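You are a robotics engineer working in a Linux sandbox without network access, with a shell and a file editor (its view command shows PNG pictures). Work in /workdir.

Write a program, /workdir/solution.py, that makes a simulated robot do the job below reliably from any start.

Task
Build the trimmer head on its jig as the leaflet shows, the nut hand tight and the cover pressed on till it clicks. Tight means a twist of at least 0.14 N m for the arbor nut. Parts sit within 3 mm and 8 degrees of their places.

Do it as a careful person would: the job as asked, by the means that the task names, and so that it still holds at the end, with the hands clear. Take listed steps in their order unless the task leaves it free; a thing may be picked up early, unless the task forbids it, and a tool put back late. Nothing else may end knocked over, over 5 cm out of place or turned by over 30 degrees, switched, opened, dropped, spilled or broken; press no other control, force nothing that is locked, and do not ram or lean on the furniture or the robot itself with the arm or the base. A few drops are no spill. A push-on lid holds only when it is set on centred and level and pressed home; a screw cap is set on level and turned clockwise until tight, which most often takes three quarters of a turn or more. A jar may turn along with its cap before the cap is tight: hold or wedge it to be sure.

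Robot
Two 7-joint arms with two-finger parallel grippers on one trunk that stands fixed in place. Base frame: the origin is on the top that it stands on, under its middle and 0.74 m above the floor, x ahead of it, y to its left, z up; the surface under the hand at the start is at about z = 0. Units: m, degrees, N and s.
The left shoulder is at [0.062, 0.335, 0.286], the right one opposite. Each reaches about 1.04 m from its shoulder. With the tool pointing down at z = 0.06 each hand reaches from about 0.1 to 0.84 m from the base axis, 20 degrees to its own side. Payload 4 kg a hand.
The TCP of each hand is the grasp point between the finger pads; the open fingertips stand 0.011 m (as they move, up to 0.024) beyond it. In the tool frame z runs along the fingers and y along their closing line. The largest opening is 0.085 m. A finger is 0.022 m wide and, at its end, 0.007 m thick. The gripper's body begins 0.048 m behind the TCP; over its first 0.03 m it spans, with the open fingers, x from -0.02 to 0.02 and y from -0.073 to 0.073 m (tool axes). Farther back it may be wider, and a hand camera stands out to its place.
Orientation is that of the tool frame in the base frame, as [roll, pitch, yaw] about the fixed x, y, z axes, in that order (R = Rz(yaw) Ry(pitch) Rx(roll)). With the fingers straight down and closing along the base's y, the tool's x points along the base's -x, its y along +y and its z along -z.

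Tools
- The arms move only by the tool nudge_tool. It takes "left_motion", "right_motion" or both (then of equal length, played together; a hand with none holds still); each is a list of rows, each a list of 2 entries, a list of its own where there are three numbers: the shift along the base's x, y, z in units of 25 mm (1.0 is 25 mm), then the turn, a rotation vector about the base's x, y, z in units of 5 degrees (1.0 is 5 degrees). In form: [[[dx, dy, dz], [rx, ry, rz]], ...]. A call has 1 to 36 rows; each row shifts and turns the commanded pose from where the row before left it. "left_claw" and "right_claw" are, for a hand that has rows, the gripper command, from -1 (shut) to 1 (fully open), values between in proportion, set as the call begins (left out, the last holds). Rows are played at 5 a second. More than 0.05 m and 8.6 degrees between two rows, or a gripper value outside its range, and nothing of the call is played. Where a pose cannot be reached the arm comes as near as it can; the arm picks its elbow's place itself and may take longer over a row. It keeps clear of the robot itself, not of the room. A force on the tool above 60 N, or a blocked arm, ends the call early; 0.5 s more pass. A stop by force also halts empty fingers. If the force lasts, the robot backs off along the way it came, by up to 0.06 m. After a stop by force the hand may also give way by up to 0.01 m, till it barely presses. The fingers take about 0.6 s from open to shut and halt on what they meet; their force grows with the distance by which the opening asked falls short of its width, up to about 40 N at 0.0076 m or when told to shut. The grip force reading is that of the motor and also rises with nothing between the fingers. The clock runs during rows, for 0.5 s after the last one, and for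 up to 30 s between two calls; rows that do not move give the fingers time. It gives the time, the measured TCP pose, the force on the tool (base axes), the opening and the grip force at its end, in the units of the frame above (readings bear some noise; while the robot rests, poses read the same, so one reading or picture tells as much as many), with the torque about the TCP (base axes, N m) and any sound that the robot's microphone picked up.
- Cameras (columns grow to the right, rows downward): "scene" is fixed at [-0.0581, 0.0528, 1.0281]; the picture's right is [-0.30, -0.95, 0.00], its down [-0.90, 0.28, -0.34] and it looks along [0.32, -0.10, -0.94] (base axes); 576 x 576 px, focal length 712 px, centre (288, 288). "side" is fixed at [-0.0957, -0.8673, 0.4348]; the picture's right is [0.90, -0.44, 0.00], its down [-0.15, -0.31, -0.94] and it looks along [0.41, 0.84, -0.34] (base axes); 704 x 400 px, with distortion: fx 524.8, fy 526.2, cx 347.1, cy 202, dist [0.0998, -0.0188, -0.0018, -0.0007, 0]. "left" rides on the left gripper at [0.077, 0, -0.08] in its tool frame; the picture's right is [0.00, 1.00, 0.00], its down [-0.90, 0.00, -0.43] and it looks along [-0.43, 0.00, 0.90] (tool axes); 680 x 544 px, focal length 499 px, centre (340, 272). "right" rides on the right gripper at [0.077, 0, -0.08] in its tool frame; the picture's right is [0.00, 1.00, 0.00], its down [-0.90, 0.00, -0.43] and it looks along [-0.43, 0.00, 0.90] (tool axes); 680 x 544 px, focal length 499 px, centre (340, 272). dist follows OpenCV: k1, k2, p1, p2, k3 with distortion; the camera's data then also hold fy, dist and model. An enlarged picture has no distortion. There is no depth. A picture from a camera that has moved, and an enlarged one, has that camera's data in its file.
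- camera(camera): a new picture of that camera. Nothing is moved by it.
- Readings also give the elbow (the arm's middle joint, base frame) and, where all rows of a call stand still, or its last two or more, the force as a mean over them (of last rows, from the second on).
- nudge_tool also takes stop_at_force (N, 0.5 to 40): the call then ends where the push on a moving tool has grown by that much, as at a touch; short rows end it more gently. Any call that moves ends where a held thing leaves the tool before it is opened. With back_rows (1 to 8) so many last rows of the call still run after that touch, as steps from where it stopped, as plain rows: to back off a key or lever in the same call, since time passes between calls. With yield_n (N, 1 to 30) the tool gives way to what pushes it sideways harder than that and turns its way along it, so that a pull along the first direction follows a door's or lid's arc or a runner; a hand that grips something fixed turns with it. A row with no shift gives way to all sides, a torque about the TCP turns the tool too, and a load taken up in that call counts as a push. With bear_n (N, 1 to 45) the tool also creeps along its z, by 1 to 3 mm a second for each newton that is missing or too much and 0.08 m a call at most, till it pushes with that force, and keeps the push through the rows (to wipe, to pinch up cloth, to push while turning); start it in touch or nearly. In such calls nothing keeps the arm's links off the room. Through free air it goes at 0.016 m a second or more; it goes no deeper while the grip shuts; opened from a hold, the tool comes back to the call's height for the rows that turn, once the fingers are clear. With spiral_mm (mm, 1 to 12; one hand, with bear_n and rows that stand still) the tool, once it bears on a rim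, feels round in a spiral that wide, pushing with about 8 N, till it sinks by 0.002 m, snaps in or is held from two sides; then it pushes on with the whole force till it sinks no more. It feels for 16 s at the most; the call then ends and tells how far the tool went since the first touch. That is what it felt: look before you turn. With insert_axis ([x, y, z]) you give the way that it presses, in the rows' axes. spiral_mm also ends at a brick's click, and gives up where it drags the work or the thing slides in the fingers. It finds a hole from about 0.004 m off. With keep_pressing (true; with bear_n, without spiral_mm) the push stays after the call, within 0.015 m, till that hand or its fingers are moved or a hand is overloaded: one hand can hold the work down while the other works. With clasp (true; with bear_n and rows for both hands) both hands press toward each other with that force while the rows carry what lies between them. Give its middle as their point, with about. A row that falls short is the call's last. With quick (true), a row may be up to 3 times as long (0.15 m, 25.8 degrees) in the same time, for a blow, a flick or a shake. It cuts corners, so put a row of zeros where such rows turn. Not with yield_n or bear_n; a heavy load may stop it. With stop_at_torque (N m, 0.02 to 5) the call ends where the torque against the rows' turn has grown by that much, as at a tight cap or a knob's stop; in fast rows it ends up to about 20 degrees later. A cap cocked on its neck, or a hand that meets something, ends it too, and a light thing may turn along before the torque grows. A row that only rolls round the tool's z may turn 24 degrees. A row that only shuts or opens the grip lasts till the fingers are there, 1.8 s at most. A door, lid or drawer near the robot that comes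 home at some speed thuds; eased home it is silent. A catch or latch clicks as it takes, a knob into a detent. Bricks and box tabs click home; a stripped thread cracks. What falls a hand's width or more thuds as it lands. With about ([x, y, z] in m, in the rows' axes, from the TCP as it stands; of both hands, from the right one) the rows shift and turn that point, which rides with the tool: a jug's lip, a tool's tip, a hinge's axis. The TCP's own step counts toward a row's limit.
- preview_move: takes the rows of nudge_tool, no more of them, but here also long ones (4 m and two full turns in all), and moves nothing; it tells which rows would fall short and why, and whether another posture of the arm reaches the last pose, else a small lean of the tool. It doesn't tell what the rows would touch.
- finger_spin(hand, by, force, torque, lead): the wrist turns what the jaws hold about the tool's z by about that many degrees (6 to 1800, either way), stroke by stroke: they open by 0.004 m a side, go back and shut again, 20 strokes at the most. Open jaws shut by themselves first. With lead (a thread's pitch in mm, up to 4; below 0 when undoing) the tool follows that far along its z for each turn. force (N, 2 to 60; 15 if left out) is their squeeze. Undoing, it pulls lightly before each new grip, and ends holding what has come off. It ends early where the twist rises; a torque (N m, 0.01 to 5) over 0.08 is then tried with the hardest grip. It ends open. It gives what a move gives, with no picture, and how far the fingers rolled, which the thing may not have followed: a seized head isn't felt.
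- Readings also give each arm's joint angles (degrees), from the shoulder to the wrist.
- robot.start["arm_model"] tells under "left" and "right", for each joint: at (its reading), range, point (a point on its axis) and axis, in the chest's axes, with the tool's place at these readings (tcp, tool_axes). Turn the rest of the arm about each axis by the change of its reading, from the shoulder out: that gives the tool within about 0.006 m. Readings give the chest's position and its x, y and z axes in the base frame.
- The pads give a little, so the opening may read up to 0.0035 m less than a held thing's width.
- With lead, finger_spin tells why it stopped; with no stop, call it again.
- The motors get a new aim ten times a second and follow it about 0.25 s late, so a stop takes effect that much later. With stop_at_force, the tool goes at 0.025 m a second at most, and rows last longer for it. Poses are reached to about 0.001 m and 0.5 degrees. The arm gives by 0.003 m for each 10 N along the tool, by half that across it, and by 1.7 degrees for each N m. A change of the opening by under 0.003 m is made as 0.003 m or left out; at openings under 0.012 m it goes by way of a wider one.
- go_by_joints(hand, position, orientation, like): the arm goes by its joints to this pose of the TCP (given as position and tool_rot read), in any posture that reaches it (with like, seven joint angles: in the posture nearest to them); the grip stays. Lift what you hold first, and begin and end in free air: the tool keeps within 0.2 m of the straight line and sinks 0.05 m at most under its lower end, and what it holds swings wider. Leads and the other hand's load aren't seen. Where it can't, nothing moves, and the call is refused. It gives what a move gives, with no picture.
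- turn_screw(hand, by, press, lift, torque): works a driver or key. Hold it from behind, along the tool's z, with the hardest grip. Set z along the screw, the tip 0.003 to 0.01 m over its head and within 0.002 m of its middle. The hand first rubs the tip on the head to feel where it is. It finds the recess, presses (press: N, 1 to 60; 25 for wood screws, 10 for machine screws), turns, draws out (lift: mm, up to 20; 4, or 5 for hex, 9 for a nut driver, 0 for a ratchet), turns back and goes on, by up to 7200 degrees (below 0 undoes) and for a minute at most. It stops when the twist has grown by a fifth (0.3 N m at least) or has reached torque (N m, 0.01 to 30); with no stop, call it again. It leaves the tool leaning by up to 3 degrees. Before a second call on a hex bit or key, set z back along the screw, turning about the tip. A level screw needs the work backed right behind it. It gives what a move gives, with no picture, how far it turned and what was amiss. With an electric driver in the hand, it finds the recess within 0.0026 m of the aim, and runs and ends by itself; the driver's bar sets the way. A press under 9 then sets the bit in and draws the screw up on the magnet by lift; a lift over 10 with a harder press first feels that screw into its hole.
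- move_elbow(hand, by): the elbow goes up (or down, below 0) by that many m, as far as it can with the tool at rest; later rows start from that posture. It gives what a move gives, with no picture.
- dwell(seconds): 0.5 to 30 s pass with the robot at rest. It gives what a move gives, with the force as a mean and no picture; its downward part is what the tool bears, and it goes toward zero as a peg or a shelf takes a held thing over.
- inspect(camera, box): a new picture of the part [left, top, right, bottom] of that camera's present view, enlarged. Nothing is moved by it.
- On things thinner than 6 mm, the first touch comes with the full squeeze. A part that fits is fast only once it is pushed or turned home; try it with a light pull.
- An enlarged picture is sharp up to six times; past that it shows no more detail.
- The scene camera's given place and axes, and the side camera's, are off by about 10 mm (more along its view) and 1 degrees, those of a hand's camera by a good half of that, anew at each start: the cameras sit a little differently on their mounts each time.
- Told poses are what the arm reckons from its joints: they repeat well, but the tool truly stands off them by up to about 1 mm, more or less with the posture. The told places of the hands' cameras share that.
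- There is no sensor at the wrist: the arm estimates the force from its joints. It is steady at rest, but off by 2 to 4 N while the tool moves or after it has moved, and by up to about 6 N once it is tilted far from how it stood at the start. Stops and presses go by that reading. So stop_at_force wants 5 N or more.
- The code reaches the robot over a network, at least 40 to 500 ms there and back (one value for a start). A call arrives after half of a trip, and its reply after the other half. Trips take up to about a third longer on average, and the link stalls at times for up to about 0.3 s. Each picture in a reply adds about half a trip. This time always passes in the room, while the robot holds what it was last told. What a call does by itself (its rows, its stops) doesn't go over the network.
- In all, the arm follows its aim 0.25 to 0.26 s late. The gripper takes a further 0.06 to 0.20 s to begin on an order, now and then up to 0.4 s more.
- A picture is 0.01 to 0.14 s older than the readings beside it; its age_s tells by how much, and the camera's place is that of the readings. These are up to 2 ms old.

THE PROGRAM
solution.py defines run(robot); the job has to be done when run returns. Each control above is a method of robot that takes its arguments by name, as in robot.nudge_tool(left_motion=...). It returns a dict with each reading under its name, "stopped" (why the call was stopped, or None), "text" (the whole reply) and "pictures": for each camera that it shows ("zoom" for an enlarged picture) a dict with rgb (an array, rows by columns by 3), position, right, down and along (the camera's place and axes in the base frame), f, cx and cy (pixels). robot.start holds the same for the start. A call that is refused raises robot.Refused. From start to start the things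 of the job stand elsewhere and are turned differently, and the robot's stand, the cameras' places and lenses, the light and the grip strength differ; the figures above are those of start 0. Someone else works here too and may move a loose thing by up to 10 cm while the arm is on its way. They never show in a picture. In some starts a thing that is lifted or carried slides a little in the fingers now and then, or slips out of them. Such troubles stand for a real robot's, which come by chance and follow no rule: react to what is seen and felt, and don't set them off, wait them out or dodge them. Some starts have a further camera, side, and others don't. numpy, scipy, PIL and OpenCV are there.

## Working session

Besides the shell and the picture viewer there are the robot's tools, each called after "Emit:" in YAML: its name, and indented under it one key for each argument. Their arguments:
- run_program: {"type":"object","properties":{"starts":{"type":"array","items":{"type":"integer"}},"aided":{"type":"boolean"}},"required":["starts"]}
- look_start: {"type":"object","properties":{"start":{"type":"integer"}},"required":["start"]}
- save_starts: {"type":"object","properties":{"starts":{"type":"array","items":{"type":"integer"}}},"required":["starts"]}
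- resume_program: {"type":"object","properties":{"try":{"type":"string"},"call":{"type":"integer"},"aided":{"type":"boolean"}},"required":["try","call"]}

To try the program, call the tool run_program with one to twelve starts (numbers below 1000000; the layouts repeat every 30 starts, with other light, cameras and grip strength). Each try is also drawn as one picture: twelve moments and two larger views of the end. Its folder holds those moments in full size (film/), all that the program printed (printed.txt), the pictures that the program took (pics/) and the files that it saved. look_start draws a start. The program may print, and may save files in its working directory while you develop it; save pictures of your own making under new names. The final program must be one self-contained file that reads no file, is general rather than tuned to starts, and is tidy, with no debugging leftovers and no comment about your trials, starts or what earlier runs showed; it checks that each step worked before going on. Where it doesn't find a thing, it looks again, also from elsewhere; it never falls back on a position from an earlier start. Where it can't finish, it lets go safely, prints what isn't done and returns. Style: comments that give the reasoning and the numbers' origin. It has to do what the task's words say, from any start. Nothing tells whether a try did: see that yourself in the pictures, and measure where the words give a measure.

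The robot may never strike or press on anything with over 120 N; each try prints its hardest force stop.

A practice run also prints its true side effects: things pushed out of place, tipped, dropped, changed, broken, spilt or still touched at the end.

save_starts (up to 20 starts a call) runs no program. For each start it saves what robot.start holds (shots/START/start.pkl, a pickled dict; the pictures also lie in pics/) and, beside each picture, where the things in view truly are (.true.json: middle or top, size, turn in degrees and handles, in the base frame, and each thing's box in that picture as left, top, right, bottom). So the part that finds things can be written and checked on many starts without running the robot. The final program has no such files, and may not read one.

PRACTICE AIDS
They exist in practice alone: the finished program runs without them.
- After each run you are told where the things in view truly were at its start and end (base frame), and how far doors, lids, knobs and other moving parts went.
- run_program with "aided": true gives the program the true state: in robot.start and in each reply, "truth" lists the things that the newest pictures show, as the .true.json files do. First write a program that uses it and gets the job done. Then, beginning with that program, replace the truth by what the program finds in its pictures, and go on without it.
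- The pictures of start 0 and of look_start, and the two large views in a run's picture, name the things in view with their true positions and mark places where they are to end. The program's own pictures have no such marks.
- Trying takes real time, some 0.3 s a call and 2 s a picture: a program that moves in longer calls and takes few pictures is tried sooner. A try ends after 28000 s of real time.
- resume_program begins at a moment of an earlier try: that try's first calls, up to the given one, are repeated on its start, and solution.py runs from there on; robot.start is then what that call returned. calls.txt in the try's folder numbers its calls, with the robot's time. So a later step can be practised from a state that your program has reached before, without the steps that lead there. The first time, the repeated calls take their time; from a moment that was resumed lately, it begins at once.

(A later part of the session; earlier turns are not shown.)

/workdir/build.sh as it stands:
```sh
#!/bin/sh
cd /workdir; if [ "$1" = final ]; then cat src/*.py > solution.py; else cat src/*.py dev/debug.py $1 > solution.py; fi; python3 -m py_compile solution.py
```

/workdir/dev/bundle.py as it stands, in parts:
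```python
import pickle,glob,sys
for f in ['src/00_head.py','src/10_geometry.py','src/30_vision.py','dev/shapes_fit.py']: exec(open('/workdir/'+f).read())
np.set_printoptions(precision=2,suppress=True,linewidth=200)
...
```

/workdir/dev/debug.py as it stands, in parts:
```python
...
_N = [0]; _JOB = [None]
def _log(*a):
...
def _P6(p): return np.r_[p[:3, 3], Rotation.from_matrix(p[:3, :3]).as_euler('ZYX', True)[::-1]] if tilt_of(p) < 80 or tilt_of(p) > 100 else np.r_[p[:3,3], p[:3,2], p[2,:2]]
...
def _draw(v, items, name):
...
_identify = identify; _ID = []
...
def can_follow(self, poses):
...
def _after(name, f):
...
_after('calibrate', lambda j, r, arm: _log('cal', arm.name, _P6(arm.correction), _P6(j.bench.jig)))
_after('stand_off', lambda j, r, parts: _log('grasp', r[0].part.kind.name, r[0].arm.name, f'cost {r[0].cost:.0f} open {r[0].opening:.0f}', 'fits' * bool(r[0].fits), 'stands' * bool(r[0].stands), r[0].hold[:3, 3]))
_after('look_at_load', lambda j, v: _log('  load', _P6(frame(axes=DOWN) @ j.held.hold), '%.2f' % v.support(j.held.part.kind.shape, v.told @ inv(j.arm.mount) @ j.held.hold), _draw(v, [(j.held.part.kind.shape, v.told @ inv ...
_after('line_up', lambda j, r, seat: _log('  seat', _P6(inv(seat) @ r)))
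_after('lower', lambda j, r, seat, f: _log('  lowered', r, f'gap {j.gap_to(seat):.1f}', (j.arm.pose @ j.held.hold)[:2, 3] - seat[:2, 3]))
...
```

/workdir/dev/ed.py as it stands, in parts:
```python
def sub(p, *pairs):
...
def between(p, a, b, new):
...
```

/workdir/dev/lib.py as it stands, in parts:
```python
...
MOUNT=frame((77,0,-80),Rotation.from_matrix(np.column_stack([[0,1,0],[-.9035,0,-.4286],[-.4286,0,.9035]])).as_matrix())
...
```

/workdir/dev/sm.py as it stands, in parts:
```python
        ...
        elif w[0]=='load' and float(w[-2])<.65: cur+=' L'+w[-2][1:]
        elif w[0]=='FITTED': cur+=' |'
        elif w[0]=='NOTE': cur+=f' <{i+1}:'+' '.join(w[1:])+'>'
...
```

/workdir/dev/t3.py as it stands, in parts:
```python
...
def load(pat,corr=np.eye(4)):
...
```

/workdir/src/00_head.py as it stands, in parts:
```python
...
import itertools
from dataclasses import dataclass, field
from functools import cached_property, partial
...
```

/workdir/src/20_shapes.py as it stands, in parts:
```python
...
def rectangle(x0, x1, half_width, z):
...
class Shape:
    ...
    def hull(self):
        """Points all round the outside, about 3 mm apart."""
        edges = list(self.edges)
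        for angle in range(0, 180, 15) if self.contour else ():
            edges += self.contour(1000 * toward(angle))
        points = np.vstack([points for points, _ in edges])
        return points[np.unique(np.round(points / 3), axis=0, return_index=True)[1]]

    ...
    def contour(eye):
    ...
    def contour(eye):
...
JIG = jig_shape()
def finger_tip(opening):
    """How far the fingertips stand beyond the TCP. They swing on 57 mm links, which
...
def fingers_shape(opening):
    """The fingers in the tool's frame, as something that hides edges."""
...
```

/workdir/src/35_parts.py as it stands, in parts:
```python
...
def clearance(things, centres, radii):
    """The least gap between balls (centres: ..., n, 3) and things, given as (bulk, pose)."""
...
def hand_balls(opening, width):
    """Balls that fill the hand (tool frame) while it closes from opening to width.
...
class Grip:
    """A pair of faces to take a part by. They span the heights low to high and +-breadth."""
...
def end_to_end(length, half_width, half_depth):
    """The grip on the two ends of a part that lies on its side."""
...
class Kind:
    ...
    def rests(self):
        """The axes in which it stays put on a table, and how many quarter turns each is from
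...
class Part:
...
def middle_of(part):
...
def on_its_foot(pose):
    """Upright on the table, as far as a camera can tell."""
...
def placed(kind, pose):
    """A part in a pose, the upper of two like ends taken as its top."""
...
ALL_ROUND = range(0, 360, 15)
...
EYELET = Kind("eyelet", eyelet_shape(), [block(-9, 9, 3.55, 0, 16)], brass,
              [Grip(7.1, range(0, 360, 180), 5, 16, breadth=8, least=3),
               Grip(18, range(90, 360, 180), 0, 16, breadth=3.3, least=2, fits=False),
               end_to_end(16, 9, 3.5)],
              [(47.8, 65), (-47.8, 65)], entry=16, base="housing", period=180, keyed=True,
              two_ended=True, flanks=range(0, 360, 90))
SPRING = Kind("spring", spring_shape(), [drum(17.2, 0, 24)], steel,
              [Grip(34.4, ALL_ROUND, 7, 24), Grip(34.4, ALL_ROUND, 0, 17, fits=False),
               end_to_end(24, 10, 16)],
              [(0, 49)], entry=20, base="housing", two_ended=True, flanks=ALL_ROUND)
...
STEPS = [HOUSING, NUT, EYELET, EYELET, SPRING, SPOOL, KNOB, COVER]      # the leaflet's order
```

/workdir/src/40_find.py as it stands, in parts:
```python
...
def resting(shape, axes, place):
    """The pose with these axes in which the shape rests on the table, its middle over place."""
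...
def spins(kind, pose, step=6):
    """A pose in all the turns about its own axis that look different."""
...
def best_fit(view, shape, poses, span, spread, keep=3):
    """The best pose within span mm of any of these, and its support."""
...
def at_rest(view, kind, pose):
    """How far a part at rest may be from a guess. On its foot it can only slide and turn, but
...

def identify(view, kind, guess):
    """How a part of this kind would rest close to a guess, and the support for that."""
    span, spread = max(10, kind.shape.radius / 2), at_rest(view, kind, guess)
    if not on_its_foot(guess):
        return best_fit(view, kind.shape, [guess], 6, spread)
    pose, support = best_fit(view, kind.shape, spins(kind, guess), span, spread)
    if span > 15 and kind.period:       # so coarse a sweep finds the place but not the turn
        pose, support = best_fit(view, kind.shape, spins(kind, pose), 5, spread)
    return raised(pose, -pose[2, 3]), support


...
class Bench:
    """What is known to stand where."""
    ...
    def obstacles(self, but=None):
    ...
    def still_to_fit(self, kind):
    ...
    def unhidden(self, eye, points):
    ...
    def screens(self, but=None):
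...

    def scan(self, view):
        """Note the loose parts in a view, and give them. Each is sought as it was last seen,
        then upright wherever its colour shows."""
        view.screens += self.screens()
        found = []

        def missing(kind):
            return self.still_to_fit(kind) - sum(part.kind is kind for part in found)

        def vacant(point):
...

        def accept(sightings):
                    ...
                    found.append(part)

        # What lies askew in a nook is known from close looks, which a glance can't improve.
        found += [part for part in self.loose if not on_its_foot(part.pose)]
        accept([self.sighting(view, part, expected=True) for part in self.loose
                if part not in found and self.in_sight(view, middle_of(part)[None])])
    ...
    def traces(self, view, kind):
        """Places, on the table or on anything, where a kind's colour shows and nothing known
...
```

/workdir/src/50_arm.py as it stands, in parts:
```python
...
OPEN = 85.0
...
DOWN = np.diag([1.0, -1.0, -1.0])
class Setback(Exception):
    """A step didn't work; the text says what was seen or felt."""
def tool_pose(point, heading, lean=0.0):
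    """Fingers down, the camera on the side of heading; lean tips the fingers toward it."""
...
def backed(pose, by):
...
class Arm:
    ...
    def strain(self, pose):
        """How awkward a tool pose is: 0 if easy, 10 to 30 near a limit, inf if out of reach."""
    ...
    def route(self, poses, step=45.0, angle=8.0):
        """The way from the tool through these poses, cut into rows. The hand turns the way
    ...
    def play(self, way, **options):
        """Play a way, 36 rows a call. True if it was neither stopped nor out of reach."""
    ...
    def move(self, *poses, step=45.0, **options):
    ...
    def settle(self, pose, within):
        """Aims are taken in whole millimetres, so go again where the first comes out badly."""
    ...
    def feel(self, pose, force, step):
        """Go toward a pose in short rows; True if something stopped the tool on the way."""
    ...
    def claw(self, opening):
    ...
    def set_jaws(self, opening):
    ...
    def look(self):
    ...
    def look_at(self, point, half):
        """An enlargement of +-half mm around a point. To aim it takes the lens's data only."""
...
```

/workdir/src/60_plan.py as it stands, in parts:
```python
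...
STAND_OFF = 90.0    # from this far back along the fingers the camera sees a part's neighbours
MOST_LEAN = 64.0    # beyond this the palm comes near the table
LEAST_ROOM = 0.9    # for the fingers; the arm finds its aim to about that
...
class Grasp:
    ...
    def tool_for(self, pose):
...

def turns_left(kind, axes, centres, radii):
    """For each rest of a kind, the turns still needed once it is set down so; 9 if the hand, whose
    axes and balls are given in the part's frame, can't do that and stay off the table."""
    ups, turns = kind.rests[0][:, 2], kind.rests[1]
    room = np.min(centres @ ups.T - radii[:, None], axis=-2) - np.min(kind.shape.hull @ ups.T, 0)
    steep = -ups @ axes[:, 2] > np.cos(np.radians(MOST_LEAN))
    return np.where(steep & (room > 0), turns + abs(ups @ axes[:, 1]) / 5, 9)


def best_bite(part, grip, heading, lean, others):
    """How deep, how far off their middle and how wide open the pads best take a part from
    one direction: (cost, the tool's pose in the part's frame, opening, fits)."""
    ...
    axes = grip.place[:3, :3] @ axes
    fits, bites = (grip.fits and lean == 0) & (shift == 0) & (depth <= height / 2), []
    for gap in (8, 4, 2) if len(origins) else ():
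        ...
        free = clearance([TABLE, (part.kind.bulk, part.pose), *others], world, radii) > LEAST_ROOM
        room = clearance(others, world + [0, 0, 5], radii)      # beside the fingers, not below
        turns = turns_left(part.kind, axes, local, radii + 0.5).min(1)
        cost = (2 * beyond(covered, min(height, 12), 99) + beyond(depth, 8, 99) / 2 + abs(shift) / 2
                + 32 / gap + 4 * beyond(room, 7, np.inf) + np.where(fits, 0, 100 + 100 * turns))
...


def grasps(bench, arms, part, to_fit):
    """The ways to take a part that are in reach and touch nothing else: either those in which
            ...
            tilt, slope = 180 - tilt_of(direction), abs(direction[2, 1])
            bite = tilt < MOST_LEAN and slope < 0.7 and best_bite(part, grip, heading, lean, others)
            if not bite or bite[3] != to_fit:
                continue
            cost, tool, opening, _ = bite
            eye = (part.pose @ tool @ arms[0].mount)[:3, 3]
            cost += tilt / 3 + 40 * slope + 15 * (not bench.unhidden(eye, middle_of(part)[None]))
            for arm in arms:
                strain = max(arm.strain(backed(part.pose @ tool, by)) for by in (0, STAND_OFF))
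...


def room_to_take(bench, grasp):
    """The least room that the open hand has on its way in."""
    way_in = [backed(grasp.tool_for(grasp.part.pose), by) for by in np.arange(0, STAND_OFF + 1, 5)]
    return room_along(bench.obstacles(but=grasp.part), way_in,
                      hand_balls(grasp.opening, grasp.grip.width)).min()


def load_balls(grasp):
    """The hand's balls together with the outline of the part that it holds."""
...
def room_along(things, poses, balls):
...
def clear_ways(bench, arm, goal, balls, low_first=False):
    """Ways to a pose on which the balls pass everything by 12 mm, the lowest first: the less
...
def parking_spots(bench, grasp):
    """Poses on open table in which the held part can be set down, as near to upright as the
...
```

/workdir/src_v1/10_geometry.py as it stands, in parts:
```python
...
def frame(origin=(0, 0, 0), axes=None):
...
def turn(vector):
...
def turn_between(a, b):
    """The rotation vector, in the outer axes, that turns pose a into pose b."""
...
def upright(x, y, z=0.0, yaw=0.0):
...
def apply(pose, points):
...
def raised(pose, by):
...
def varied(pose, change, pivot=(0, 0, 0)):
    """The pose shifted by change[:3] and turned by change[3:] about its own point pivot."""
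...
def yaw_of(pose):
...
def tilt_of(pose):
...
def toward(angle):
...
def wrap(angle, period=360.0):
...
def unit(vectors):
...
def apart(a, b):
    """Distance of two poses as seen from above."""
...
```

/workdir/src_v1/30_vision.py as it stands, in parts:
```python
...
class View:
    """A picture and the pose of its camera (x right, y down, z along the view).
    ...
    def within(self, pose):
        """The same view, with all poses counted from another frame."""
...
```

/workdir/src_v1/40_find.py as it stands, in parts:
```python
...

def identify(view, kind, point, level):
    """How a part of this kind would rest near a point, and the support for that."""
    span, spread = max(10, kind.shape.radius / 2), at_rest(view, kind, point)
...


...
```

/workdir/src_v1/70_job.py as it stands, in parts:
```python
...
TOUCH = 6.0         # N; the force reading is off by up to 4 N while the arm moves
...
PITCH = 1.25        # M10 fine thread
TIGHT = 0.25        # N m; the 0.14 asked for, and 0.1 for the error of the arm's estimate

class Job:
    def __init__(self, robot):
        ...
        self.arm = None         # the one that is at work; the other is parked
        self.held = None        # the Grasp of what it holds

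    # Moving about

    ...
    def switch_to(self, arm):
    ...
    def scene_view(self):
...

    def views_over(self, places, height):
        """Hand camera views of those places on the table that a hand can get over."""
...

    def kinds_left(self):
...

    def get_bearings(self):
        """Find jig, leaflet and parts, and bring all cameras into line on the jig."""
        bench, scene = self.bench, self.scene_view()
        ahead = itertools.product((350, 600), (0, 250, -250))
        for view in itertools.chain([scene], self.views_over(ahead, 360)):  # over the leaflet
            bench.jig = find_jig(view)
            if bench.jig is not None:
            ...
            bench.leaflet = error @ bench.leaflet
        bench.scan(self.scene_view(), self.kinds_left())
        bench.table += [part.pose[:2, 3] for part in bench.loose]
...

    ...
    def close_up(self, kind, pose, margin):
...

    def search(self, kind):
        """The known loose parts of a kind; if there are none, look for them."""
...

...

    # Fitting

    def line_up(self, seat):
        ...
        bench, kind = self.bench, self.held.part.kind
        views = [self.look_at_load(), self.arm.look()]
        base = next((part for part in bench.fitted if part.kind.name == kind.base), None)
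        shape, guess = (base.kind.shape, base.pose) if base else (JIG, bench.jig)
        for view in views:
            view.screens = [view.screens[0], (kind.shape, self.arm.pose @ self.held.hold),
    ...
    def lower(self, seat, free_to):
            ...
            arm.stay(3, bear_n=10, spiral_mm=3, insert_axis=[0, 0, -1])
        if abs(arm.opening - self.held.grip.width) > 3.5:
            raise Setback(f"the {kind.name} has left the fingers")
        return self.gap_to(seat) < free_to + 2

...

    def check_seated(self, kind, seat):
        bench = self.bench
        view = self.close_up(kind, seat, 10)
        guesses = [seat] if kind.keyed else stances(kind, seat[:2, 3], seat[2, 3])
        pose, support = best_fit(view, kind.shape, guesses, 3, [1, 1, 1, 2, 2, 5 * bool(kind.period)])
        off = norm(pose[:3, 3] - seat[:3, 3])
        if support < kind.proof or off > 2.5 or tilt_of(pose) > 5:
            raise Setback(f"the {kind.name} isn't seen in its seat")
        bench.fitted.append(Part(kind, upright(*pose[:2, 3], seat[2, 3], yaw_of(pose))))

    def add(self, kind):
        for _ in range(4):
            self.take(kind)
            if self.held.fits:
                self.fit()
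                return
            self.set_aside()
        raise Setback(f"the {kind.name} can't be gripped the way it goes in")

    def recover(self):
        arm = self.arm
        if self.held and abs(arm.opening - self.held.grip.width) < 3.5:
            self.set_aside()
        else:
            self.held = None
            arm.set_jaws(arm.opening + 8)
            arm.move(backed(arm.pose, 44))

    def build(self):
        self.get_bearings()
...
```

```bash
cd /workdir && cat > /tmp/e.py <<'E'
exec(open('dev/ed.py').read())
J='src/70_job.py'
sub(J,'''        self.held = None        # the Grasp of what it holds
''','''        self.held = None        # the Grasp of what it holds
        self.lost_at = []       # where the part that is due went missing, if it did
''')
between(J,'    def views_over(','    def get_bearings','''    def circle(self, point, distance, spacing=25):
        """Aim a hand camera at a point from one side after another, spacing degrees apart and the
        easiest and clearest first. Yields the arm each time."""
        about = point + np.array(rectangle(-6, 6, 6, 0))

        def effort(option):
            arm, pose = option
            in_sight = self.bench.unhidden((pose @ arm.mount)[:3, 3], about).mean()
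            return arm.strain(pose) - 40 * in_sight - 10 * (arm is self.arm) - tilt_of(pose) / 10

        sides = []
        for arm, pose in sorted(((arm, backed(tool_pose(point, heading, lean), distance))
                                 for arm in self.arms for heading in range(0, 360, 30)
                                 for lean in (20, 0, -20)), key=effort):
            side = unit((pose @ arm.mount)[:3, 3] - point)
            room = room_along(self.bench.obstacles(), [pose], hand_balls(OPEN, 0)).min()
            if (room > 12 and np.isfinite(arm.strain(pose))
                    and all(side @ other < np.cos(np.radians(spacing)) for other in sides)):
                self.switch_to(arm)
                if self.travel(arm, pose, **arm.claw(OPEN)):
                    sides.append(side)
                    yield arm

    def views_of(self, points, distance, count=1):
        for point in points:
            for arm in itertools.islice(self.circle(np.array(point, float), distance, 45), count):
                yield arm.look()

''')
sub(J,'''        ahead = itertools.product((350, 600), (0, 250, -250))
        for view in itertools.chain([scene], self.views_over(ahead, 360)):  # over the leaflet
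''','''        ahead = itertools.product((350, 600), (0, 250, -250), [0])
        for view in itertools.chain([scene], self.views_of(ahead, 370)):    # over the leaflet
''','bench.scan(self.scene_view(), self.kinds_left())','bench.scan(self.scene_view())')
between(J,'    def search(','    # Fitting','''    def examine(self, kind, point):
        """The part of this kind that lies at a point, any way up; None if there is none."""
        shape, views = kind.shape, []
        for arm in itertools.islice(self.circle(point, 55 + 1.5 * shape.radius), 2):
            views.append(arm.look_at(point, 1.6 * shape.radius + 14))
            views[-1].screens += self.bench.screens()
        known = [middle_of(part) for part in self.bench.loose + self.bench.fitted
                 if part.kind is kind]
        for pose, support in find_tumbled(views, kind, point) if len(views) == 2 else ():
            part = placed(kind, pose)
            if all(norm(middle_of(part) - other) > 6 for other in known):
                return part if support > kind.proof + 0.1 else None
        return None

    def hunt(self, kind):
        """Look for a missing part: where it was lost, from the scene camera, all round the head,
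        under which it may lie, and then all over the table."""
        bench = self.bench

        def views():
            yield from self.views_of(self.lost_at, 170, count=2)
            yield self.scene_view()
            yield from self.views_of(apply(bench.jig, [(0, 0, 30)]), 150, count=6)
            around = [(x, y, 0) for y in (0, 280, -280) for x in (-150, 60, -330)]
            yield from self.views_of(apply(bench.jig, around), 220, count=2)

        tried = []
        for view in views():
            for point in itertools.islice(bench.traces(view, kind), 3):
                if all(norm(point - other) > 10 for other in tried):
                    tried.append(point)
                    if part := self.examine(kind, point):
                        self.lost_at = []
                        return part
        raise Setback(f"the {kind.name} is nowhere to be seen")

    def search(self, kind):
        """The loose parts of a kind, once all of them are accounted for."""
        loose = self.bench.loose
        while sum(part.kind is kind for part in loose) < self.bench.still_to_fit(kind):
            loose.append(self.hunt(kind))
        return [part for part in loose if part.kind is kind]

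    def lose_track(self, part):
        self.bench.loose.remove(part)
        self.lost_at = [middle_of(part)]

    # Taking

    def stand_off(self, parts):
        """Bring a hand in line with the best grasp of one of the parts, STAND_OFF short of it."""
        def tool(grasp):
            return grasp.tool_for(grasp.part.pose)

        def effort(grasp):
            return grasp.cost + min(6, apart(tool(grasp), grasp.arm.pose) / 20
                                    + norm(turn_between(tool(grasp), grasp.arm.pose)) / 20)

        for to_fit in (True, False):
            options = [grasp for part in parts
                       for grasp in grasps(self.bench, self.arms, part, to_fit)]
            for _ in range(min(len(options), 20)):
                grasp = options.pop(int(np.argmin([effort(option) for option in options])))
                self.switch_to(grasp.arm)
                if self.travel(self.arm, backed(tool(grasp), STAND_OFF), then=[tool(grasp)],
                               **self.arm.claw(grasp.opening)):
                    return grasp
                for other in options:   # what is much like it will hardly do better
                    if other.arm is self.arm and norm(turn_between(tool(other), tool(grasp))) < 35:
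                        other.cost += 15
        self.lose_track(parts[0])       # it may have been mistaken, so look again
        raise Setback(f"no hand can get at the {parts[0].kind.name}")

    def approach(self, kind):
        """Stand off a part of this kind until a look from there finds it where the grasp was
        planned for, as someone may have moved it or its neighbours."""
        for _ in range(8):
            parts = self.search(kind)
            # One that has tumbled comes first: it may lie in the way of its twin.
            grasp = self.stand_off([part for part in parts if not on_its_foot(part.pose)] or parts)
            found = self.bench.scan(self.arm.look(), grasp.part)
            if grasp.part in self.bench.loose:      # not replaced by a new sighting
                self.lose_track(grasp.part)
            for seen in found:
                if seen.kind is kind and (moved := carried_over(self.bench, grasp, seen)):
                    return moved
        raise Setback(f"the {kind.name} is never where it was last seen")

    def take(self, kind):
        grasp = self.approach(kind)
        arm, shape, pose = grasp.arm, kind.shape, grasp.part.pose
        self.lose_track(grasp.part)
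        # A last look with the fingertips 6 mm short of the part.
        short = np.clip(finger_tip(grasp.grip.width) - apply(grasp.hold, shape.hull)[:, 2].min() + 6,
                        10, STAND_OFF)
        arm.move(backed(grasp.tool_for(pose), short))
        view = self.close_up(kind, pose, 10)
        pose, support = best_fit(view, shape, [pose], 5, at_rest(view, kind, pose))
        if support < kind.proof or apart(pose, grasp.part.pose) > 3.5:
            raise Setback(f"the {kind.name} is no longer under the hand")
        tool = grasp.tool_for(pose)
        arm.settle(backed(tool, short), 1.0)
        if not arm.feel(tool, TOUCH + 3, 5):
            arm.settle(tool, 0.8)
        elif norm((tool - arm.pose)[:3, 3]) > 2:
            raise Setback(f"the hand met something on its way down to the {kind.name}")
        arm.set_jaws(0)
        if abs(arm.opening - grasp.grip.width) > GRIP_SLACK:
            raise Setback(f"the fingers shut to {arm.opening:.0f} mm, which isn't the {kind.name}")
        grasp.hold = inv(arm.pose) @ pose
        self.held = grasp
        # Straight up unless that is blocked; the way that the hand came in is known to be free.
        ways = [[raised(arm.pose, LIFT)], [raised(backed(arm.pose, 3), 5), backed(arm.pose, 80)]]
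        rooms = [room_along(self.bench.obstacles(), arm.route(way, 10)[2:], load_balls(grasp)).min()
                 for way in ways]
        arm.move(*ways[int(rooms[0] < min(rooms[1], 3))], step=10)

    def holds(self):
        return self.held and abs(self.arm.opening - self.held.grip.width) < GRIP_SLACK

    def look_at_load(self):
        """Measure how the part sits in the fingers; it may have slid or swung between the pads.
        Gives the view, or None if the part can't be made out."""
        grasp, arm = self.held, self.arm
        kind = grasp.part.kind
        if not self.holds():
            raise Setback(f"the {kind.name} has left the fingers")
        view = self.close_up(kind, arm.pose @ grasp.hold, 14)
        hold, support = find_hold(view.within(view.told @ inv(arm.mount)), kind, grasp.hold)
        if support < kind.proof:
            return None
        grasp.hold = hold
        return view

    def let_go(self):
        """Open, and back off in one long row, which also takes up any push that was on."""
        self.held = None
        self.arm.set_jaws(self.arm.opening + 10)
        self.arm.play([self.arm.pose, backed(self.arm.pose, 44)])

    def set_aside(self):
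        """Set the held part down on open table, as near to upright as the grasp allows."""
        grasp, arm = self.held, self.arm
        self.look_at_load()
        for pose in itertools.islice(parking_spots(self.bench, grasp), 0, 60, 4):
            tool = grasp.tool_for(pose)
            if self.travel(arm, raised(tool, LIFT), then=[tool, backed(tool, 44)]):
                break
        else:
            raise Setback(f"there is no free spot for the {grasp.part.kind.name}")
        doubt = 4 if self.look_at_load() else 15
        arm.move(raised(grasp.tool_for(pose), doubt + 2), step=15)
        arm.feel(raised(grasp.tool_for(pose), -doubt / 3), TOUCH, 2)
        self.let_go()
        part = placed(grasp.part.kind, pose)
        self.bench.loose.append(part)
        if not on_its_foot(part.pose):      # it may roll
            self.lose_track(part)

''')
sub(J,'''        views = [self.look_at_load(), self.arm.look()]
''','''        views = [self.look_at_load(), self.arm.look()]
        if not views[0]:
            raise Setback(f"the {kind.name} can't be made out between the fingers")
''','''TIGHT = 0.25 ''','''GRIP_SLACK = 3.5    # the opening may read this much off a held part's width
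LIFT = 45.0         # enough to pass over any loose part, seen or not
TIGHT = 0.25 ''','''        if abs(arm.opening - self.held.grip.width) > 3.5:
            raise Setback(f"the {kind.name} has left the fingers")
        return self.gap_to''','''        if not self.holds():
            raise Setback(f"the {kind.name} has left the fingers")
        return self.gap_to''')
between(J,'    def check_seated(','    def add(','''    def check_seated(self, kind, seat):
        """Look at the part in the head, and from two more sides if that leaves a doubt."""
        def seated(pose):
            return norm((pose - seat)[:3, 3]) < 2.5 and tilt_of(pose) < 6

        view = self.close_up(kind, seat, 10)
        pose, support = best_fit(view, kind.shape, [seat] if kind.keyed else spins(kind, seat), 3,
                                 [1, 1, 1, 2, 2, 5 if kind.period else 0])
        if support < kind.proof or not seated(pose):
            part = self.examine(kind, apply(seat, kind.shape.middle))
            if not part or not seated(part.pose):
                raise Setback(f"the {kind.name} isn't seen in its seat")
            pose = part.pose
        self.bench.fitted.append(Part(kind, upright(*pose[:2, 3], seat[2, 3], yaw_of(pose))))
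        self.lost_at = []

''')
between(J,'    def recover(','    def build(','''    def recover(self):
        """Empty the hand after a setback. A part that left it is first sought below it."""
        if self.holds():
            self.set_aside()
            return
        if self.held:
            self.lost_at = [(*self.arm.pose[:2, 3], 20)]
        self.let_go()

''')
sub('src/60_plan.py','''def room_to_take(bench, grasp):
    """The least room that the open hand has on its way in."""
    way_in = [backed(grasp.tool_for(grasp.part.pose), by) for by in np.arange(0, STAND_OFF + 1, 5)]
    return room_along(bench.obstacles(but=grasp.part), way_in,
                      hand_balls(grasp.opening, grasp.grip.width)).min()
''','''def room_to_take(others, tool, opening, width):
    """The least room that the open hand has on its way in."""
    way_in = [backed(tool, by) for by in np.arange(0, STAND_OFF + 1, 5)]
    return room_along(others, way_in, hand_balls(opening, width)).min()


def carried_over(bench, grasp, seen):
    """The same grasp for a new sighting of its part, if that has hardly moved."""
    kind, old = seen.kind, grasp.part
    shift, spin = middle_of(seen) - middle_of(old), turn_between(old.pose, seen.pose)
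    if on_its_foot(old.pose) and on_its_foot(seen.pose):
        spin = [0, 0, wrap(spin[2], kind.period) if kind.period else 0]
    pose = varied(old.pose, np.append(shift, spin), kind.shape.middle)
    before, now = (room_to_take(bench.obstacles(but=seen), grasp.tool_for(place), grasp.opening,
                                grasp.grip.width) for place in (old.pose, pose))
    if norm(shift) > 12 or norm(spin) > 12 or now < min(5, before - 1.5) or before == 0:
        return None
    seen.pose = pose
    return replace(grasp, part=seen)
''','''            cost, tool, opening, _ = bite
''','''            cost, tool, opening, _ = bite
            if room_to_take(others, part.pose @ tool, opening, grip.width) < LEAST_ROOM:
                continue
''')
sub('src/00_head.py','dataclass, field','dataclass, field, replace')
sub('src/40_find.py','def scan(self, view):','def scan(self, view, target=None):',
'''        # What lies askew in a nook is known from close looks, which a glance can't improve.
        found += [part for part in self.loose if not on_its_foot(part.pose)]
''','''        # What has tumbled is known from close looks, which a glance in passing can't improve.
        found += [part for part in self.loose if not on_its_foot(part.pose) and part is not target]
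''')
sub('dev/debug.py','''def identify(view, kind, point, level):
    p, s = _identify(view, kind, point, level)''','''def identify(view, kind, guess):
    p, s = _identify(view, kind, guess)''')
between('dev/debug.py',"_after('stand_off'","_after('line_up'",'''_after('stand_off', lambda j, r, parts: _log('grasp', r.part.kind.name, r.arm.name, f'cost {r.cost:.0f} open {r.opening:.0f} width {r.grip.width}', 'fits' * bool(r.fits), r.hold[:3, 3]))
_find_hold = find_hold
def find_hold(view, kind, hold):
    h, s = _find_hold(view, kind, hold); _log('  load', _P6(frame(axes=DOWN) @ h), f'{s:.2f}', _draw(view, [(kind.shape, h)], 'load')); return h, s
_find_tumbled = find_tumbled
def find_tumbled(views, kind, point):
    import pickle
    t = _time.process_time(); f = _find_tumbled(views, kind, point); t = _time.process_time() - t
    if f:
        ids = [_draw(v, [(kind.shape, f[0][0])], 'examine_' + kind.name) for v in views]
        _log('  examine', kind.name, point, '->', apply(f[0][0], kind.shape.middle), 'tilt %.0f' % tilt_of(f[0][0]), f'{t:.0f}s', f'{f[0][1]:.2f}', *ids)
        b = _JOB[0].bench
        pickle.dump(dict(kind=kind.name, point=point, jig=b.jig, fitted=[(p.kind.name, p.pose) for p in b.fitted], views=[(v.rgb, v.f, v.centre, v.pose, v.screens[0][1]) for v in views]), open(f'ex{_N[0]:03d}.pkl', 'wb'))
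    return f
_init = Job.__init__
def init(self, robot): _init(self, robot); _JOB[0] = self
Job.__init__ = init
_so = Job.stand_off
def stand_off(self, parts):
    import pickle; b = self.bench
    pickle.dump(dict(jig=b.jig, leaflet=b.leaflet, table=b.table, fitted=[(p.kind.name, p.pose) for p in b.fitted], loose=[(p.kind.name, p.pose) for p in b.loose], parts=[b.loose.index(p) for p in parts], shoulders=[a.shoulder for a in self.arms], poses=[a.pose for a in self.arms]), open(f'so{_N[0]:03d}.pkl', 'wb'))
    return _so(self, parts)
Job.stand_off = stand_off
''')
sub('dev/sm.py',"        elif w[0]=='FITTED'","        elif w[0]=='examine': cur+=f' x{w[-5]}/{w[-3][1:]}'\n        elif w[0]=='FITTED'")
E
python3 /tmp/e.py; cat > dev/drop.py <<'E'

# practice only: let go of each part once near the end of its carry
_RNG = [None]; _DROPPED = set()
_DROP = set(DROPKINDS)
_travel = Job.travel
def travel(self, arm, goal, then=(), low_first=False, **options):
    n = len(self.bench.fitted)
    if _RNG[0] is None: _RNG[0] = np.random.default_rng(int(abs(self.bench.jig[0, 3]) * 1e4) % 99991)
    if low_first and n not in _DROPPED and self.held.part.kind.name in _DROP:
        _DROPPED.add(n)
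        for way in itertools.islice(clear_ways(self.bench, arm, goal, load_balls(self.held), True), 8):
            if arm.can_follow(way):
                poses = arm.route(way, 12); k = len(poses) - int(_RNG[0].integers(0, min(9, len(poses) - 2)))
                arm.play(poses[:k]); _log('NOTE DROP', self.held.part.kind.name[:3], apply(inv(self.bench.jig), (arm.pose @ self.held.hold)[:3, 3]).round())
                arm.set_jaws(arm.opening + 30); arm.set_jaws(0)
                raise Setback('dropped')
    return _travel(self, arm, goal, then, low_first, **options)
Job.travel = travel
E
cat > drop.sh <<'E'
#!/bin/sh
cd /workdir; sed "s/DROPKINDS/'$*'.split()/" dev/drop.py > /tmp/drop.py; ./build.sh /tmp/drop.py
E
chmod +x drop.sh
cat >> dev/lib.py <<'E'
KIND={k.name:k for k in STEPS}
def fake_arm(name,shoulder,pose):
    a=Arm.__new__(Arm); a.name,a.shoulder,a.pose,a.mount=name,shoulder,pose,MOUNT; return a
def load_so(path):
    d=pickle.load(open(path,'rb')); b=Bench(d['shoulders']); b.jig,b.leaflet,b.table=d['jig'],d['leaflet'],d['table']
    b.fitted=[Part(KIND[k],p) for k,p in d['fitted']]; b.loose=[Part(KIND[k],p) for k,p in d['loose']]
    return b,[fake_arm(*a) for a in zip(('left','right'),d['shoulders'],d['poses'])],[b.loose[i] for i in d['parts']]
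def load_ex(path):
    d=pickle.load(open(path,'rb')); vs=[]
    for rgb,f,c,pose,tool in d['views']:
        v=View(dict(rgb=rgb,f=f,cx=c[0]+.5,cy=c[1]+.5,position=pose[:3,3]/1000,right=pose[:3,0],down=pose[:3,1],along=pose[:3,2]))
        v.screens=[(fingers_shape(85),tool)]+[(KIND[k].shape,p) for k,p in d['fitted']]+[(JIG,d['jig'])]; vs.append(v)
    return vs,KIND[d['kind']],d['point'],d
E
cat > /tmp/t.py <<'E'
exec(open('dev/lib.py').read())
for k in KIND.values(): print(k.name,len(k.shape.hull),k.shape.hull.min(0),k.shape.hull.max(0),k.rests[0][1,2])
sh=[np.array([62,335,286.]),np.array([62,-335,286.])]
arms=[fake_arm(n,s,tool_pose((400,s[1],300),0)) for n,s in zip('lr',sh)]
b=Bench(sh); b.jig=upright(400,0,0,0); b.leaflet=upright(620,0,0,0); b.table=[np.array(p) for p in ((150,-300),(150,300),(600,300),(600,-300))]
for k in KIND.values():
  for i in sorted({0,1,2,len(k.rests[0])-1} if k is EYELET else {0,1,len(k.rests[0])-1}):
    p=placed(k,resting(k.shape,turn([0,0,40])@k.rests[0][i],(300,150))); b.loose=[p]; t=time.time()
    g=grasps(b,arms,p,True) or grasps(b,arms,p,False); t=time.time()-t
    if not g: print(k.name,i,'none',t); continue
    n=len(g); g=min(g,key=lambda g:g.cost); tool=g.tool_for(p.pose); g.arm.pose=tool; b.loose=[]; t2=time.time(); s=next(parking_spots(b,g))
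    print(k.name,i,n,'cost %.0f'%g.cost,g.fits,g.grip.width,g.opening,'tilt %.0f'%(180-tilt_of(tool)),apply(g.hold,k.shape.middle)-[0,0,finger_tip(g.grip.width)],'-> part tilt %.0f tool tilt %.0f'%(tilt_of(s),180-tilt_of(g.tool_for(s))),'%.1fs %.1fs'%(t,time.time()-t2))
E
python3 /tmp/t.py
```

```text
housing 286 [-51.77 -49.5    0.  ] [51.77 49.5  36.  ] [-1.  0.  0.]
nut 102 [-10.97  -9.5    0.  ] [10.97  9.5  16.  ] [-0.87 -0.5   0.  ]
eyelet 60 [-9.   -3.55  0.15] [ 9.    3.55 15.85] [-1.  0.  0.]
spring 144 [-15.71 -15.71   0.7 ] [15.71 15.67 23.3 ] [-1.  0.  0.]
spool 204 [-41.07 -41.1    0.4 ] [41.07 41.1  33.9 ] [-1.  0.  0.]
knob 318 [-26.96 -26.96   0.2 ] [26.96 26.96 25.49] [-0.96  0.   -0.28]
cover 260 [-55.57 -55.6    0.4 ] [55.57 55.6  19.2 ] [ 0.  0. -1.]
housing 0 25 cost 4 True 5 21 tilt 0 [ -0.  -49.4   0. ] -> part tilt 0 tool tilt 0 0.3s 0.8s
housing 1 none 0.007299900054931641
housing 25 25 cost 321 False 5 21 tilt 0 [  0.  -49.4  -7. ] -> part tilt 180 tool tilt 0 2.1s 0.6s
nut 0 11 cost 7 True 19 35 tilt 0 [ 0.  0. -4.] -> part tilt 0 tool tilt 0 0.2s 0.9s
nut 1 37 cost 127 False 21.9 37.9 tilt 30 [-3. -0. -1.] -> part tilt 180 tool tilt 60 0.9s 0.8s
nut 7 11 cost 7 True 19 35 tilt 0 [ 0.  0. -4.] -> part tilt 0 tool tilt 0 0.2s 0.9s
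eyelet 0 4 cost 8 True 7.1 23.1 tilt 0 [ 0.  0. -3.] -> part tilt 0 tool tilt 0 0.1s 0.8s
eyelet 1 34 cost 130 False 7.1 23.1 tilt 30 [-2.17  0.    0.75] -> part tilt 0 tool tilt 60 0.5s 0.7s
eyelet 2 18 cost 211 False 16 32 tilt 0 [ 0.   0.  -2.5] -> part tilt 90 tool tilt 0 0.5s 0.7s
eyelet 5 4 cost 8 True 7.1 23.1 tilt 0 [ 0.  0. -3.] -> part tilt 0 tool tilt 0 0.1s 0.8s
spring 0 43 cost 4 True 34.4 50.4 tilt 0 [ 0.  0. -5.] -> part tilt 0 tool tilt 0 1.0s 1.7s
spring 1 139 cost 115 False 34.4 50.4 tilt 30 [-3.03  0.   -7.75] -> part tilt 0 tool tilt 60 3.3s 1.5s
spring 25 43 cost 4 True 34.4 50.4 tilt 0 [ 0.  0. -5.] -> part tilt 0 tool tilt 0 0.8s 1.5s
spool 0 43 cost 8 True 24 40 tilt 0 [0. 0. 7.] -> part tilt 0 tool tilt 0 0.6s 1.2s
spool 1 135 cost 117 False 82.2 85.0 tilt 30 [ 2.2  0.  -9.5] -> part tilt 0 tool tilt 60 2.1s 1.1s
spool 25 242 cost 214 False 82.2 85.0 tilt 30 [ 3.   0.  -6.3] -> part tilt 90 tool tilt 60 5.1s 0.5s
knob 0 43 cost 4 True 44 60 tilt 0 [ 0.  0. -9.] -> part tilt 0 tool tilt 0 0.6s 1.3s
knob 1 182 cost 121 False 44 60 tilt 46 [ -1.7    0.   -10.25] -> part tilt 0 tool tilt 60 2.9s 1.2s
knob 25 485 cost 209 False 44 60 tilt 15 [ 0.39 -0.   -8.05] -> part tilt 106 tool tilt 59 5.6s 0.6s
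cover 0 43 cost 8 True 51.8 67.8 tilt 0 [ 0.   0.  -0.1] -> part tilt 0 tool tilt 0 0.3s 0.8s
cover 1 none 2.384687662124634
```

```bash
cd /workdir && cat > /tmp/e.py <<'E'
exec(open('dev/ed.py').read())
sub('src/20_shapes.py','''        for angle in range(0, 180, 15) if self.contour else ():
            edges += self.contour(1000 * toward(angle))
''','''        for side in [(0, 0, 1), *map(toward, range(0, 180, 15))] if self.contour else ():
            edges += self.contour(1000 * np.array(side))
''')
sub('src/35_parts.py','''              [Grip(34.4, ALL_ROUND, 7, 24), Grip(34.4, ALL_ROUND, 0, 17, fits=False),
               end_to_end(24, 10, 16)],''','''              [Grip(34.4, ALL_ROUND, 7, 24), end_to_end(24, 10, 16)],''')
P='src/60_plan.py'
between(P,'def turns_left(','def best_bite','''def turns_left(kind, axes, centres, radii):
    """For each rest of a kind, the turns still needed once it is set down so, with a fraction
    added for awkwardness; 9 if the hand (axes and balls in the part's frame) can't do that.
    The fingers may meet the table first: a part stays as it is when let go 3 mm above it."""
    ups, turns = kind.rests[0][:, 2], kind.rests[1]
    fall = np.min(kind.shape.hull @ ups.T, 0) - np.min(centres @ ups.T - radii[:, None], axis=-2)
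    steep = -ups @ axes[:, 2] > np.cos(np.radians(MOST_LEAN))
    return np.where(steep & (fall < 3), turns + abs(ups @ axes[:, 1]) / 5 + fall.clip(0) / 60, 9)


''')
sub(P,'''        room = clearance(others, world + [0, 0, 5], radii)      # beside the fingers, not below
        turns = turns_left(part.kind, axes, local, radii + 0.5).min(1)
''','''        free &= ~np.any(in_line & between(abs(y), grip.width / 2 + 1.5, opening / 2 + 9), axis=1)
        room = clearance(others, world + [0, 0, 5], radii)      # beside the fingers, not below
        turns = turns_left(part.kind, axes, local, radii).min(1)
''','''    fits, bites = (grip''','''    x, y, z = np.moveaxis((part.kind.shape.hull - origins[:, None]) @ axes, -1, 0)
    in_line = (abs(x) < 12) & (z < finger_tip(grip.width) + 1)     # nothing there may be wider
    fits, bites = (grip''','slope < 0.7 and','slope < 0.75 and',
'''            if room_to_take(others, part.pose @ tool, opening, grip.width) < LEAST_ROOM:''','''            if room_to_take(bench.obstacles(), part.pose @ tool, opening, grip.width) < LEAST_ROOM:''')
E
python3 /tmp/e.py; python3 /tmp/t.py | tail -21
```

```text
housing 0 25 cost 4 True 5 21 tilt 0 [ -0.  -49.4   0. ] -> part tilt 0 tool tilt 0 0.3s 0.8s
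housing 1 2 cost 166 False 5 21 tilt 60 [-15.36 -49.4    2.36] -> part tilt 0 tool tilt 45 0.5s 0.8s
housing 25 none 2.2207796573638916
nut 0 11 cost 7 True 19 35 tilt 0 [ 0.  0. -4.] -> part tilt 0 tool tilt 0 0.2s 0.7s
nut 1 37 cost 126 False 21.9 37.9 tilt 30 [-0. -0. -2.] -> part tilt 180 tool tilt 60 0.8s 0.7s
nut 7 11 cost 7 True 19 35 tilt 0 [ 0.  0. -4.] -> part tilt 0 tool tilt 0 0.1s 0.7s
eyelet 0 4 cost 8 True 7.1 23.1 tilt 0 [ 0.  0. -3.] -> part tilt 0 tool tilt 0 0.1s 0.7s
eyelet 1 34 cost 127 False 7.1 23.1 tilt 30 [-2.17  0.   -1.25] -> part tilt 0 tool tilt 60 0.5s 0.6s
eyelet 2 18 cost 151 False 18 34 tilt 45 [-6.  0.  2.] -> part tilt 180 tool tilt 45 0.5s 0.6s
eyelet 5 4 cost 8 True 7.1 23.1 tilt 0 [ 0.  0. -3.] -> part tilt 0 tool tilt 0 0.1s 0.7s
spring 0 43 cost 4 True 34.4 50.4 tilt 0 [ 0.  0. -5.] -> part tilt 0 tool tilt 0 0.4s 1.0s
spring 1 84 cost 115 False 34.4 50.4 tilt 30 [-3.03  0.   -7.75] -> part tilt 0 tool tilt 60 1.9s 1.0s
spring 25 43 cost 4 True 34.4 50.4 tilt 0 [ 0.  0. -5.] -> part tilt 0 tool tilt 0 0.4s 1.0s
spool 0 43 cost 8 True 24 40 tilt 0 [0. 0. 7.] -> part tilt 0 tool tilt 0 0.5s 1.0s
spool 1 156 cost 116 False 82.2 85.0 tilt 30 [  2.2   0.  -11.5] -> part tilt 0 tool tilt 60 2.3s 1.0s
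spool 25 242 cost 214 False 82.2 85.0 tilt 30 [ 3.   0.  -6.3] -> part tilt 90 tool tilt 60 4.4s 0.4s
knob 0 43 cost 4 True 44 60 tilt 0 [ 0.  0. -9.] -> part tilt 0 tool tilt 0 0.6s 1.1s
knob 1 138 cost 123 False 44 60 tilt 46 [ -4.7    0.   -10.25] -> part tilt 0 tool tilt 60 2.5s 1.1s
knob 25 242 cost 209 False 54 70 tilt 15 [ 3.24 -0.    2.57] -> part tilt 106 tool tilt 59 4.7s 0.5s
cover 0 43 cost 8 True 51.8 67.8 tilt 0 [ 0.   0.  -0.1] -> part tilt 0 tool tilt 0 0.3s 0.7s
cover 1 none 2.1945700645446777
```

```bash
cd /workdir && ./drop.sh nut eyelet spring spool knob cover
```

```text
(no output)
```

Emit:
run_program:
  starts: [16,17,22,25]

```text
start 16: the program ran to its end; ended at 23 s after 46 calls; force stops 0; side effects: none; picture: runs/026_start16/film.png
truly, at the start (base frame, m): head housing middle [0.366, 0.267, 0.018], turned 52.0 degrees; line eyelet middle [0.402, 0.1, 0.008], turned 159.0 degrees; line eyelet middle [0.259, -0.011, 0.008], turned 16.0 degrees; head spring middle [0.206, -0.019, 0.012], turned 126.0 degrees; wound spool middle [0.35, -0.224, 0.018], turned -31.0 degrees; bump knob middle [0.181, -0.229, 0.014], turned 9.0 degrees; arbor nut middle [0.23, 0.11, 0.008], turned -6.0 degrees; head cover middle [0.531, -0.251, 0.01], turned -81.0 degrees; leaflet middle [0.635, 0.12, 0.133], turned -85.0 degrees
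truly, at the end (base frame, m): head housing middle [0.366, 0.267, 0.018], turned 52.0 degrees; line eyelet middle [0.402, 0.1, 0.008], turned 159.0 degrees; line eyelet middle [0.259, -0.011, 0.008], turned 16.0 degrees; head spring middle [0.206, -0.019, 0.012], turned 126.0 degrees; wound spool middle [0.35, -0.224, 0.018], turned -31.0 degrees; bump knob middle [0.181, -0.229, 0.014], turned 9.0 degrees; arbor nut middle [0.23, 0.11, 0.008], turned -6.0 degrees; head cover middle [0.531, -0.251, 0.01], turned -81.0 degrees; leaflet middle [0.635, 0.12, 0.133], turned -85.0 degrees
Stopped, as the left camera doesn't make out the jig. Not fitted: housing, nut, eyelet, eyelet, spring, spool, knob, cover.

start 17: the program crashed; ended at 50 s after 32 calls; force stops 0; side effects: none; picture: runs/026_start17/film.png
truly, at the start (base frame, m): head housing middle [0.372, 0.132, 0.018], turned -164.0 degrees; line eyelet middle [0.357, -0.257, 0.008], turned -11.0 degrees; line eyelet middle [0.27, 0.06, 0.008], turned -99.0 degrees; head spring middle [0.162, -0.006, 0.012], turned -115.0 degrees; wound spool middle [0.165, -0.126, 0.018], turned 109.0 degrees; bump knob middle [0.18, -0.354, 0.014], turned 114.0 degrees; arbor nut middle [0.313, -0.222, 0.008], turned -175.0 degrees; head cover middle [0.336, -0.404, 0.01], turned -63.0 degrees; leaflet middle [0.641, -0.014, 0.133], turned -88.0 degrees
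truly, at the end (base frame, m): head housing middle [0.372, 0.132, 0.018], turned -164.0 degrees; line eyelet middle [0.357, -0.257, 0.008], turned -11.0 degrees; line eyelet middle [0.27, 0.06, 0.008], turned -99.0 degrees; head spring middle [0.162, -0.006, 0.012], turned -115.0 degrees; wound spool middle [0.165, -0.126, 0.018], turned 109.0 degrees; bump knob middle [0.18, -0.354, 0.014], turned 114.0 degrees; arbor nut middle [0.313, -0.222, 0.008], turned -175.0 degrees; head cover middle [0.336, -0.404, 0.01], turned -63.0 degrees
Traceback (most recent call last):
  File "solution.py", line 1789, in run
    job.build()
    ~~~~~~~~~^^
  File "solution.py", line 1773, in build
    self.get_bearings()
    ~~~~~~~~~~~~~~~~~^^
  File "solution.py", line 1441, in get_bearings
    bench.scan(self.scene_view())
    ~~~~~~~~~~^^^^^^^^^^^^^^^^^^^
TypeError: scan() missing 1 required positional argument: 'kinds'

start 22: the program crashed; ended at 55 s after 41 calls; force stops 0; side effects: none; picture: runs/026_start22/film.png
truly, at the start (base frame, m): head housing middle [0.315, 0.075, 0.018], turned -63.0 degrees; line eyelet middle [0.153, 0.164, 0.008], turned 52.0 degrees; line eyelet middle [0.398, -0.428, 0.008], turned 59.0 degrees; head spring middle [0.147, -0.04, 0.012], turned 170.0 degrees; wound spool middle [0.109, -0.205, 0.018], turned -177.0 degrees; bump knob middle [0.299, -0.176, 0.014], turned 150.0 degrees; arbor nut middle [0.216, 0.215, 0.008], turned -169.0 degrees; head cover middle [0.341, -0.34, 0.01], turned 178.0 degrees; leaflet middle [0.526, -0.022, 0.133], turned -82.0 degrees
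truly, at the end (base frame, m): head housing middle [0.315, 0.075, 0.018], turned -63.0 degrees; line eyelet middle [0.153, 0.164, 0.008], turned 52.0 degrees; line eyelet middle [0.398, -0.428, 0.008], turned 59.0 degrees; head spring middle [0.147, -0.04, 0.012], turned 170.0 degrees; wound spool middle [0.109, -0.205, 0.018], turned -177.0 degrees; bump knob middle [0.299, -0.176, 0.014], turned 150.0 degrees; arbor nut middle [0.216, 0.215, 0.008], turned -169.0 degrees; head cover middle [0.341, -0.34, 0.01], turned 178.0 degrees
Traceback (most recent call last):
  File "solution.py", line 1789, in run
    job.build()
    ~~~~~~~~~^^
  File "solution.py", line 1773, in build
    self.get_bearings()
    ~~~~~~~~~~~~~~~~~^^
  File "solution.py", line 1441, in get_bearings
    bench.scan(self.scene_view())
    ~~~~~~~~~~^^^^^^^^^^^^^^^^^^^
TypeError: scan() missing 1 required positional argument: 'kinds'

start 25: the program crashed; ended at 53 s after 32 calls; force stops 0; side effects: none; picture: runs/026_start25/film.png
truly, at the start (base frame, m): head housing middle [0.136, 0.161, 0.018], turned -130.0 degrees; line eyelet middle [0.112, -0.246, 0.008], turned -40.0 degrees; line eyelet middle [0.39, -0.181, 0.008], turned 46.0 degrees; head spring middle [0.204, 0.319, 0.012], turned -109.0 degrees; wound spool middle [0.257, -0.06, 0.018], turned -157.0 degrees; bump knob middle [0.101, -0.144, 0.014], turned 36.0 degrees; arbor nut middle [0.301, 0.147, 0.008], turned 80.0 degrees; head cover middle [0.282, -0.296, 0.01], turned 83.0 degrees; leaflet middle [0.558, 0.167, 0.133], turned -96.0 degrees
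truly, at the end (base frame, m): head housing middle [0.136, 0.161, 0.018], turned -130.0 degrees; line eyelet middle [0.112, -0.246, 0.008], turned -40.0 degrees; line eyelet middle [0.39, -0.181, 0.008], turned 46.0 degrees; head spring middle [0.204, 0.319, 0.012], turned -109.0 degrees; wound spool middle [0.257, -0.06, 0.018], turned -157.0 degrees; bump knob middle [0.101, -0.144, 0.014], turned 36.0 degrees; arbor nut middle [0.301, 0.147, 0.008], turned 80.0 degrees; head cover middle [0.282, -0.296, 0.01], turned 83.0 degrees; leaflet middle [0.558, 0.167, 0.133], turned -96.0 degrees
Traceback (most recent call last):
  File "solution.py", line 1789, in run
    job.build()
    ~~~~~~~~~^^
  File "solution.py", line 1773, in build
    self.get_bearings()
    ~~~~~~~~~~~~~~~~~^^
  File "solution.py", line 1441, in get_bearings
    bench.scan(self.scene_view())
    ~~~~~~~~~~^^^^^^^^^^^^^^^^^^^
TypeError: scan() missing 1 required positional argument: 'kinds'
```

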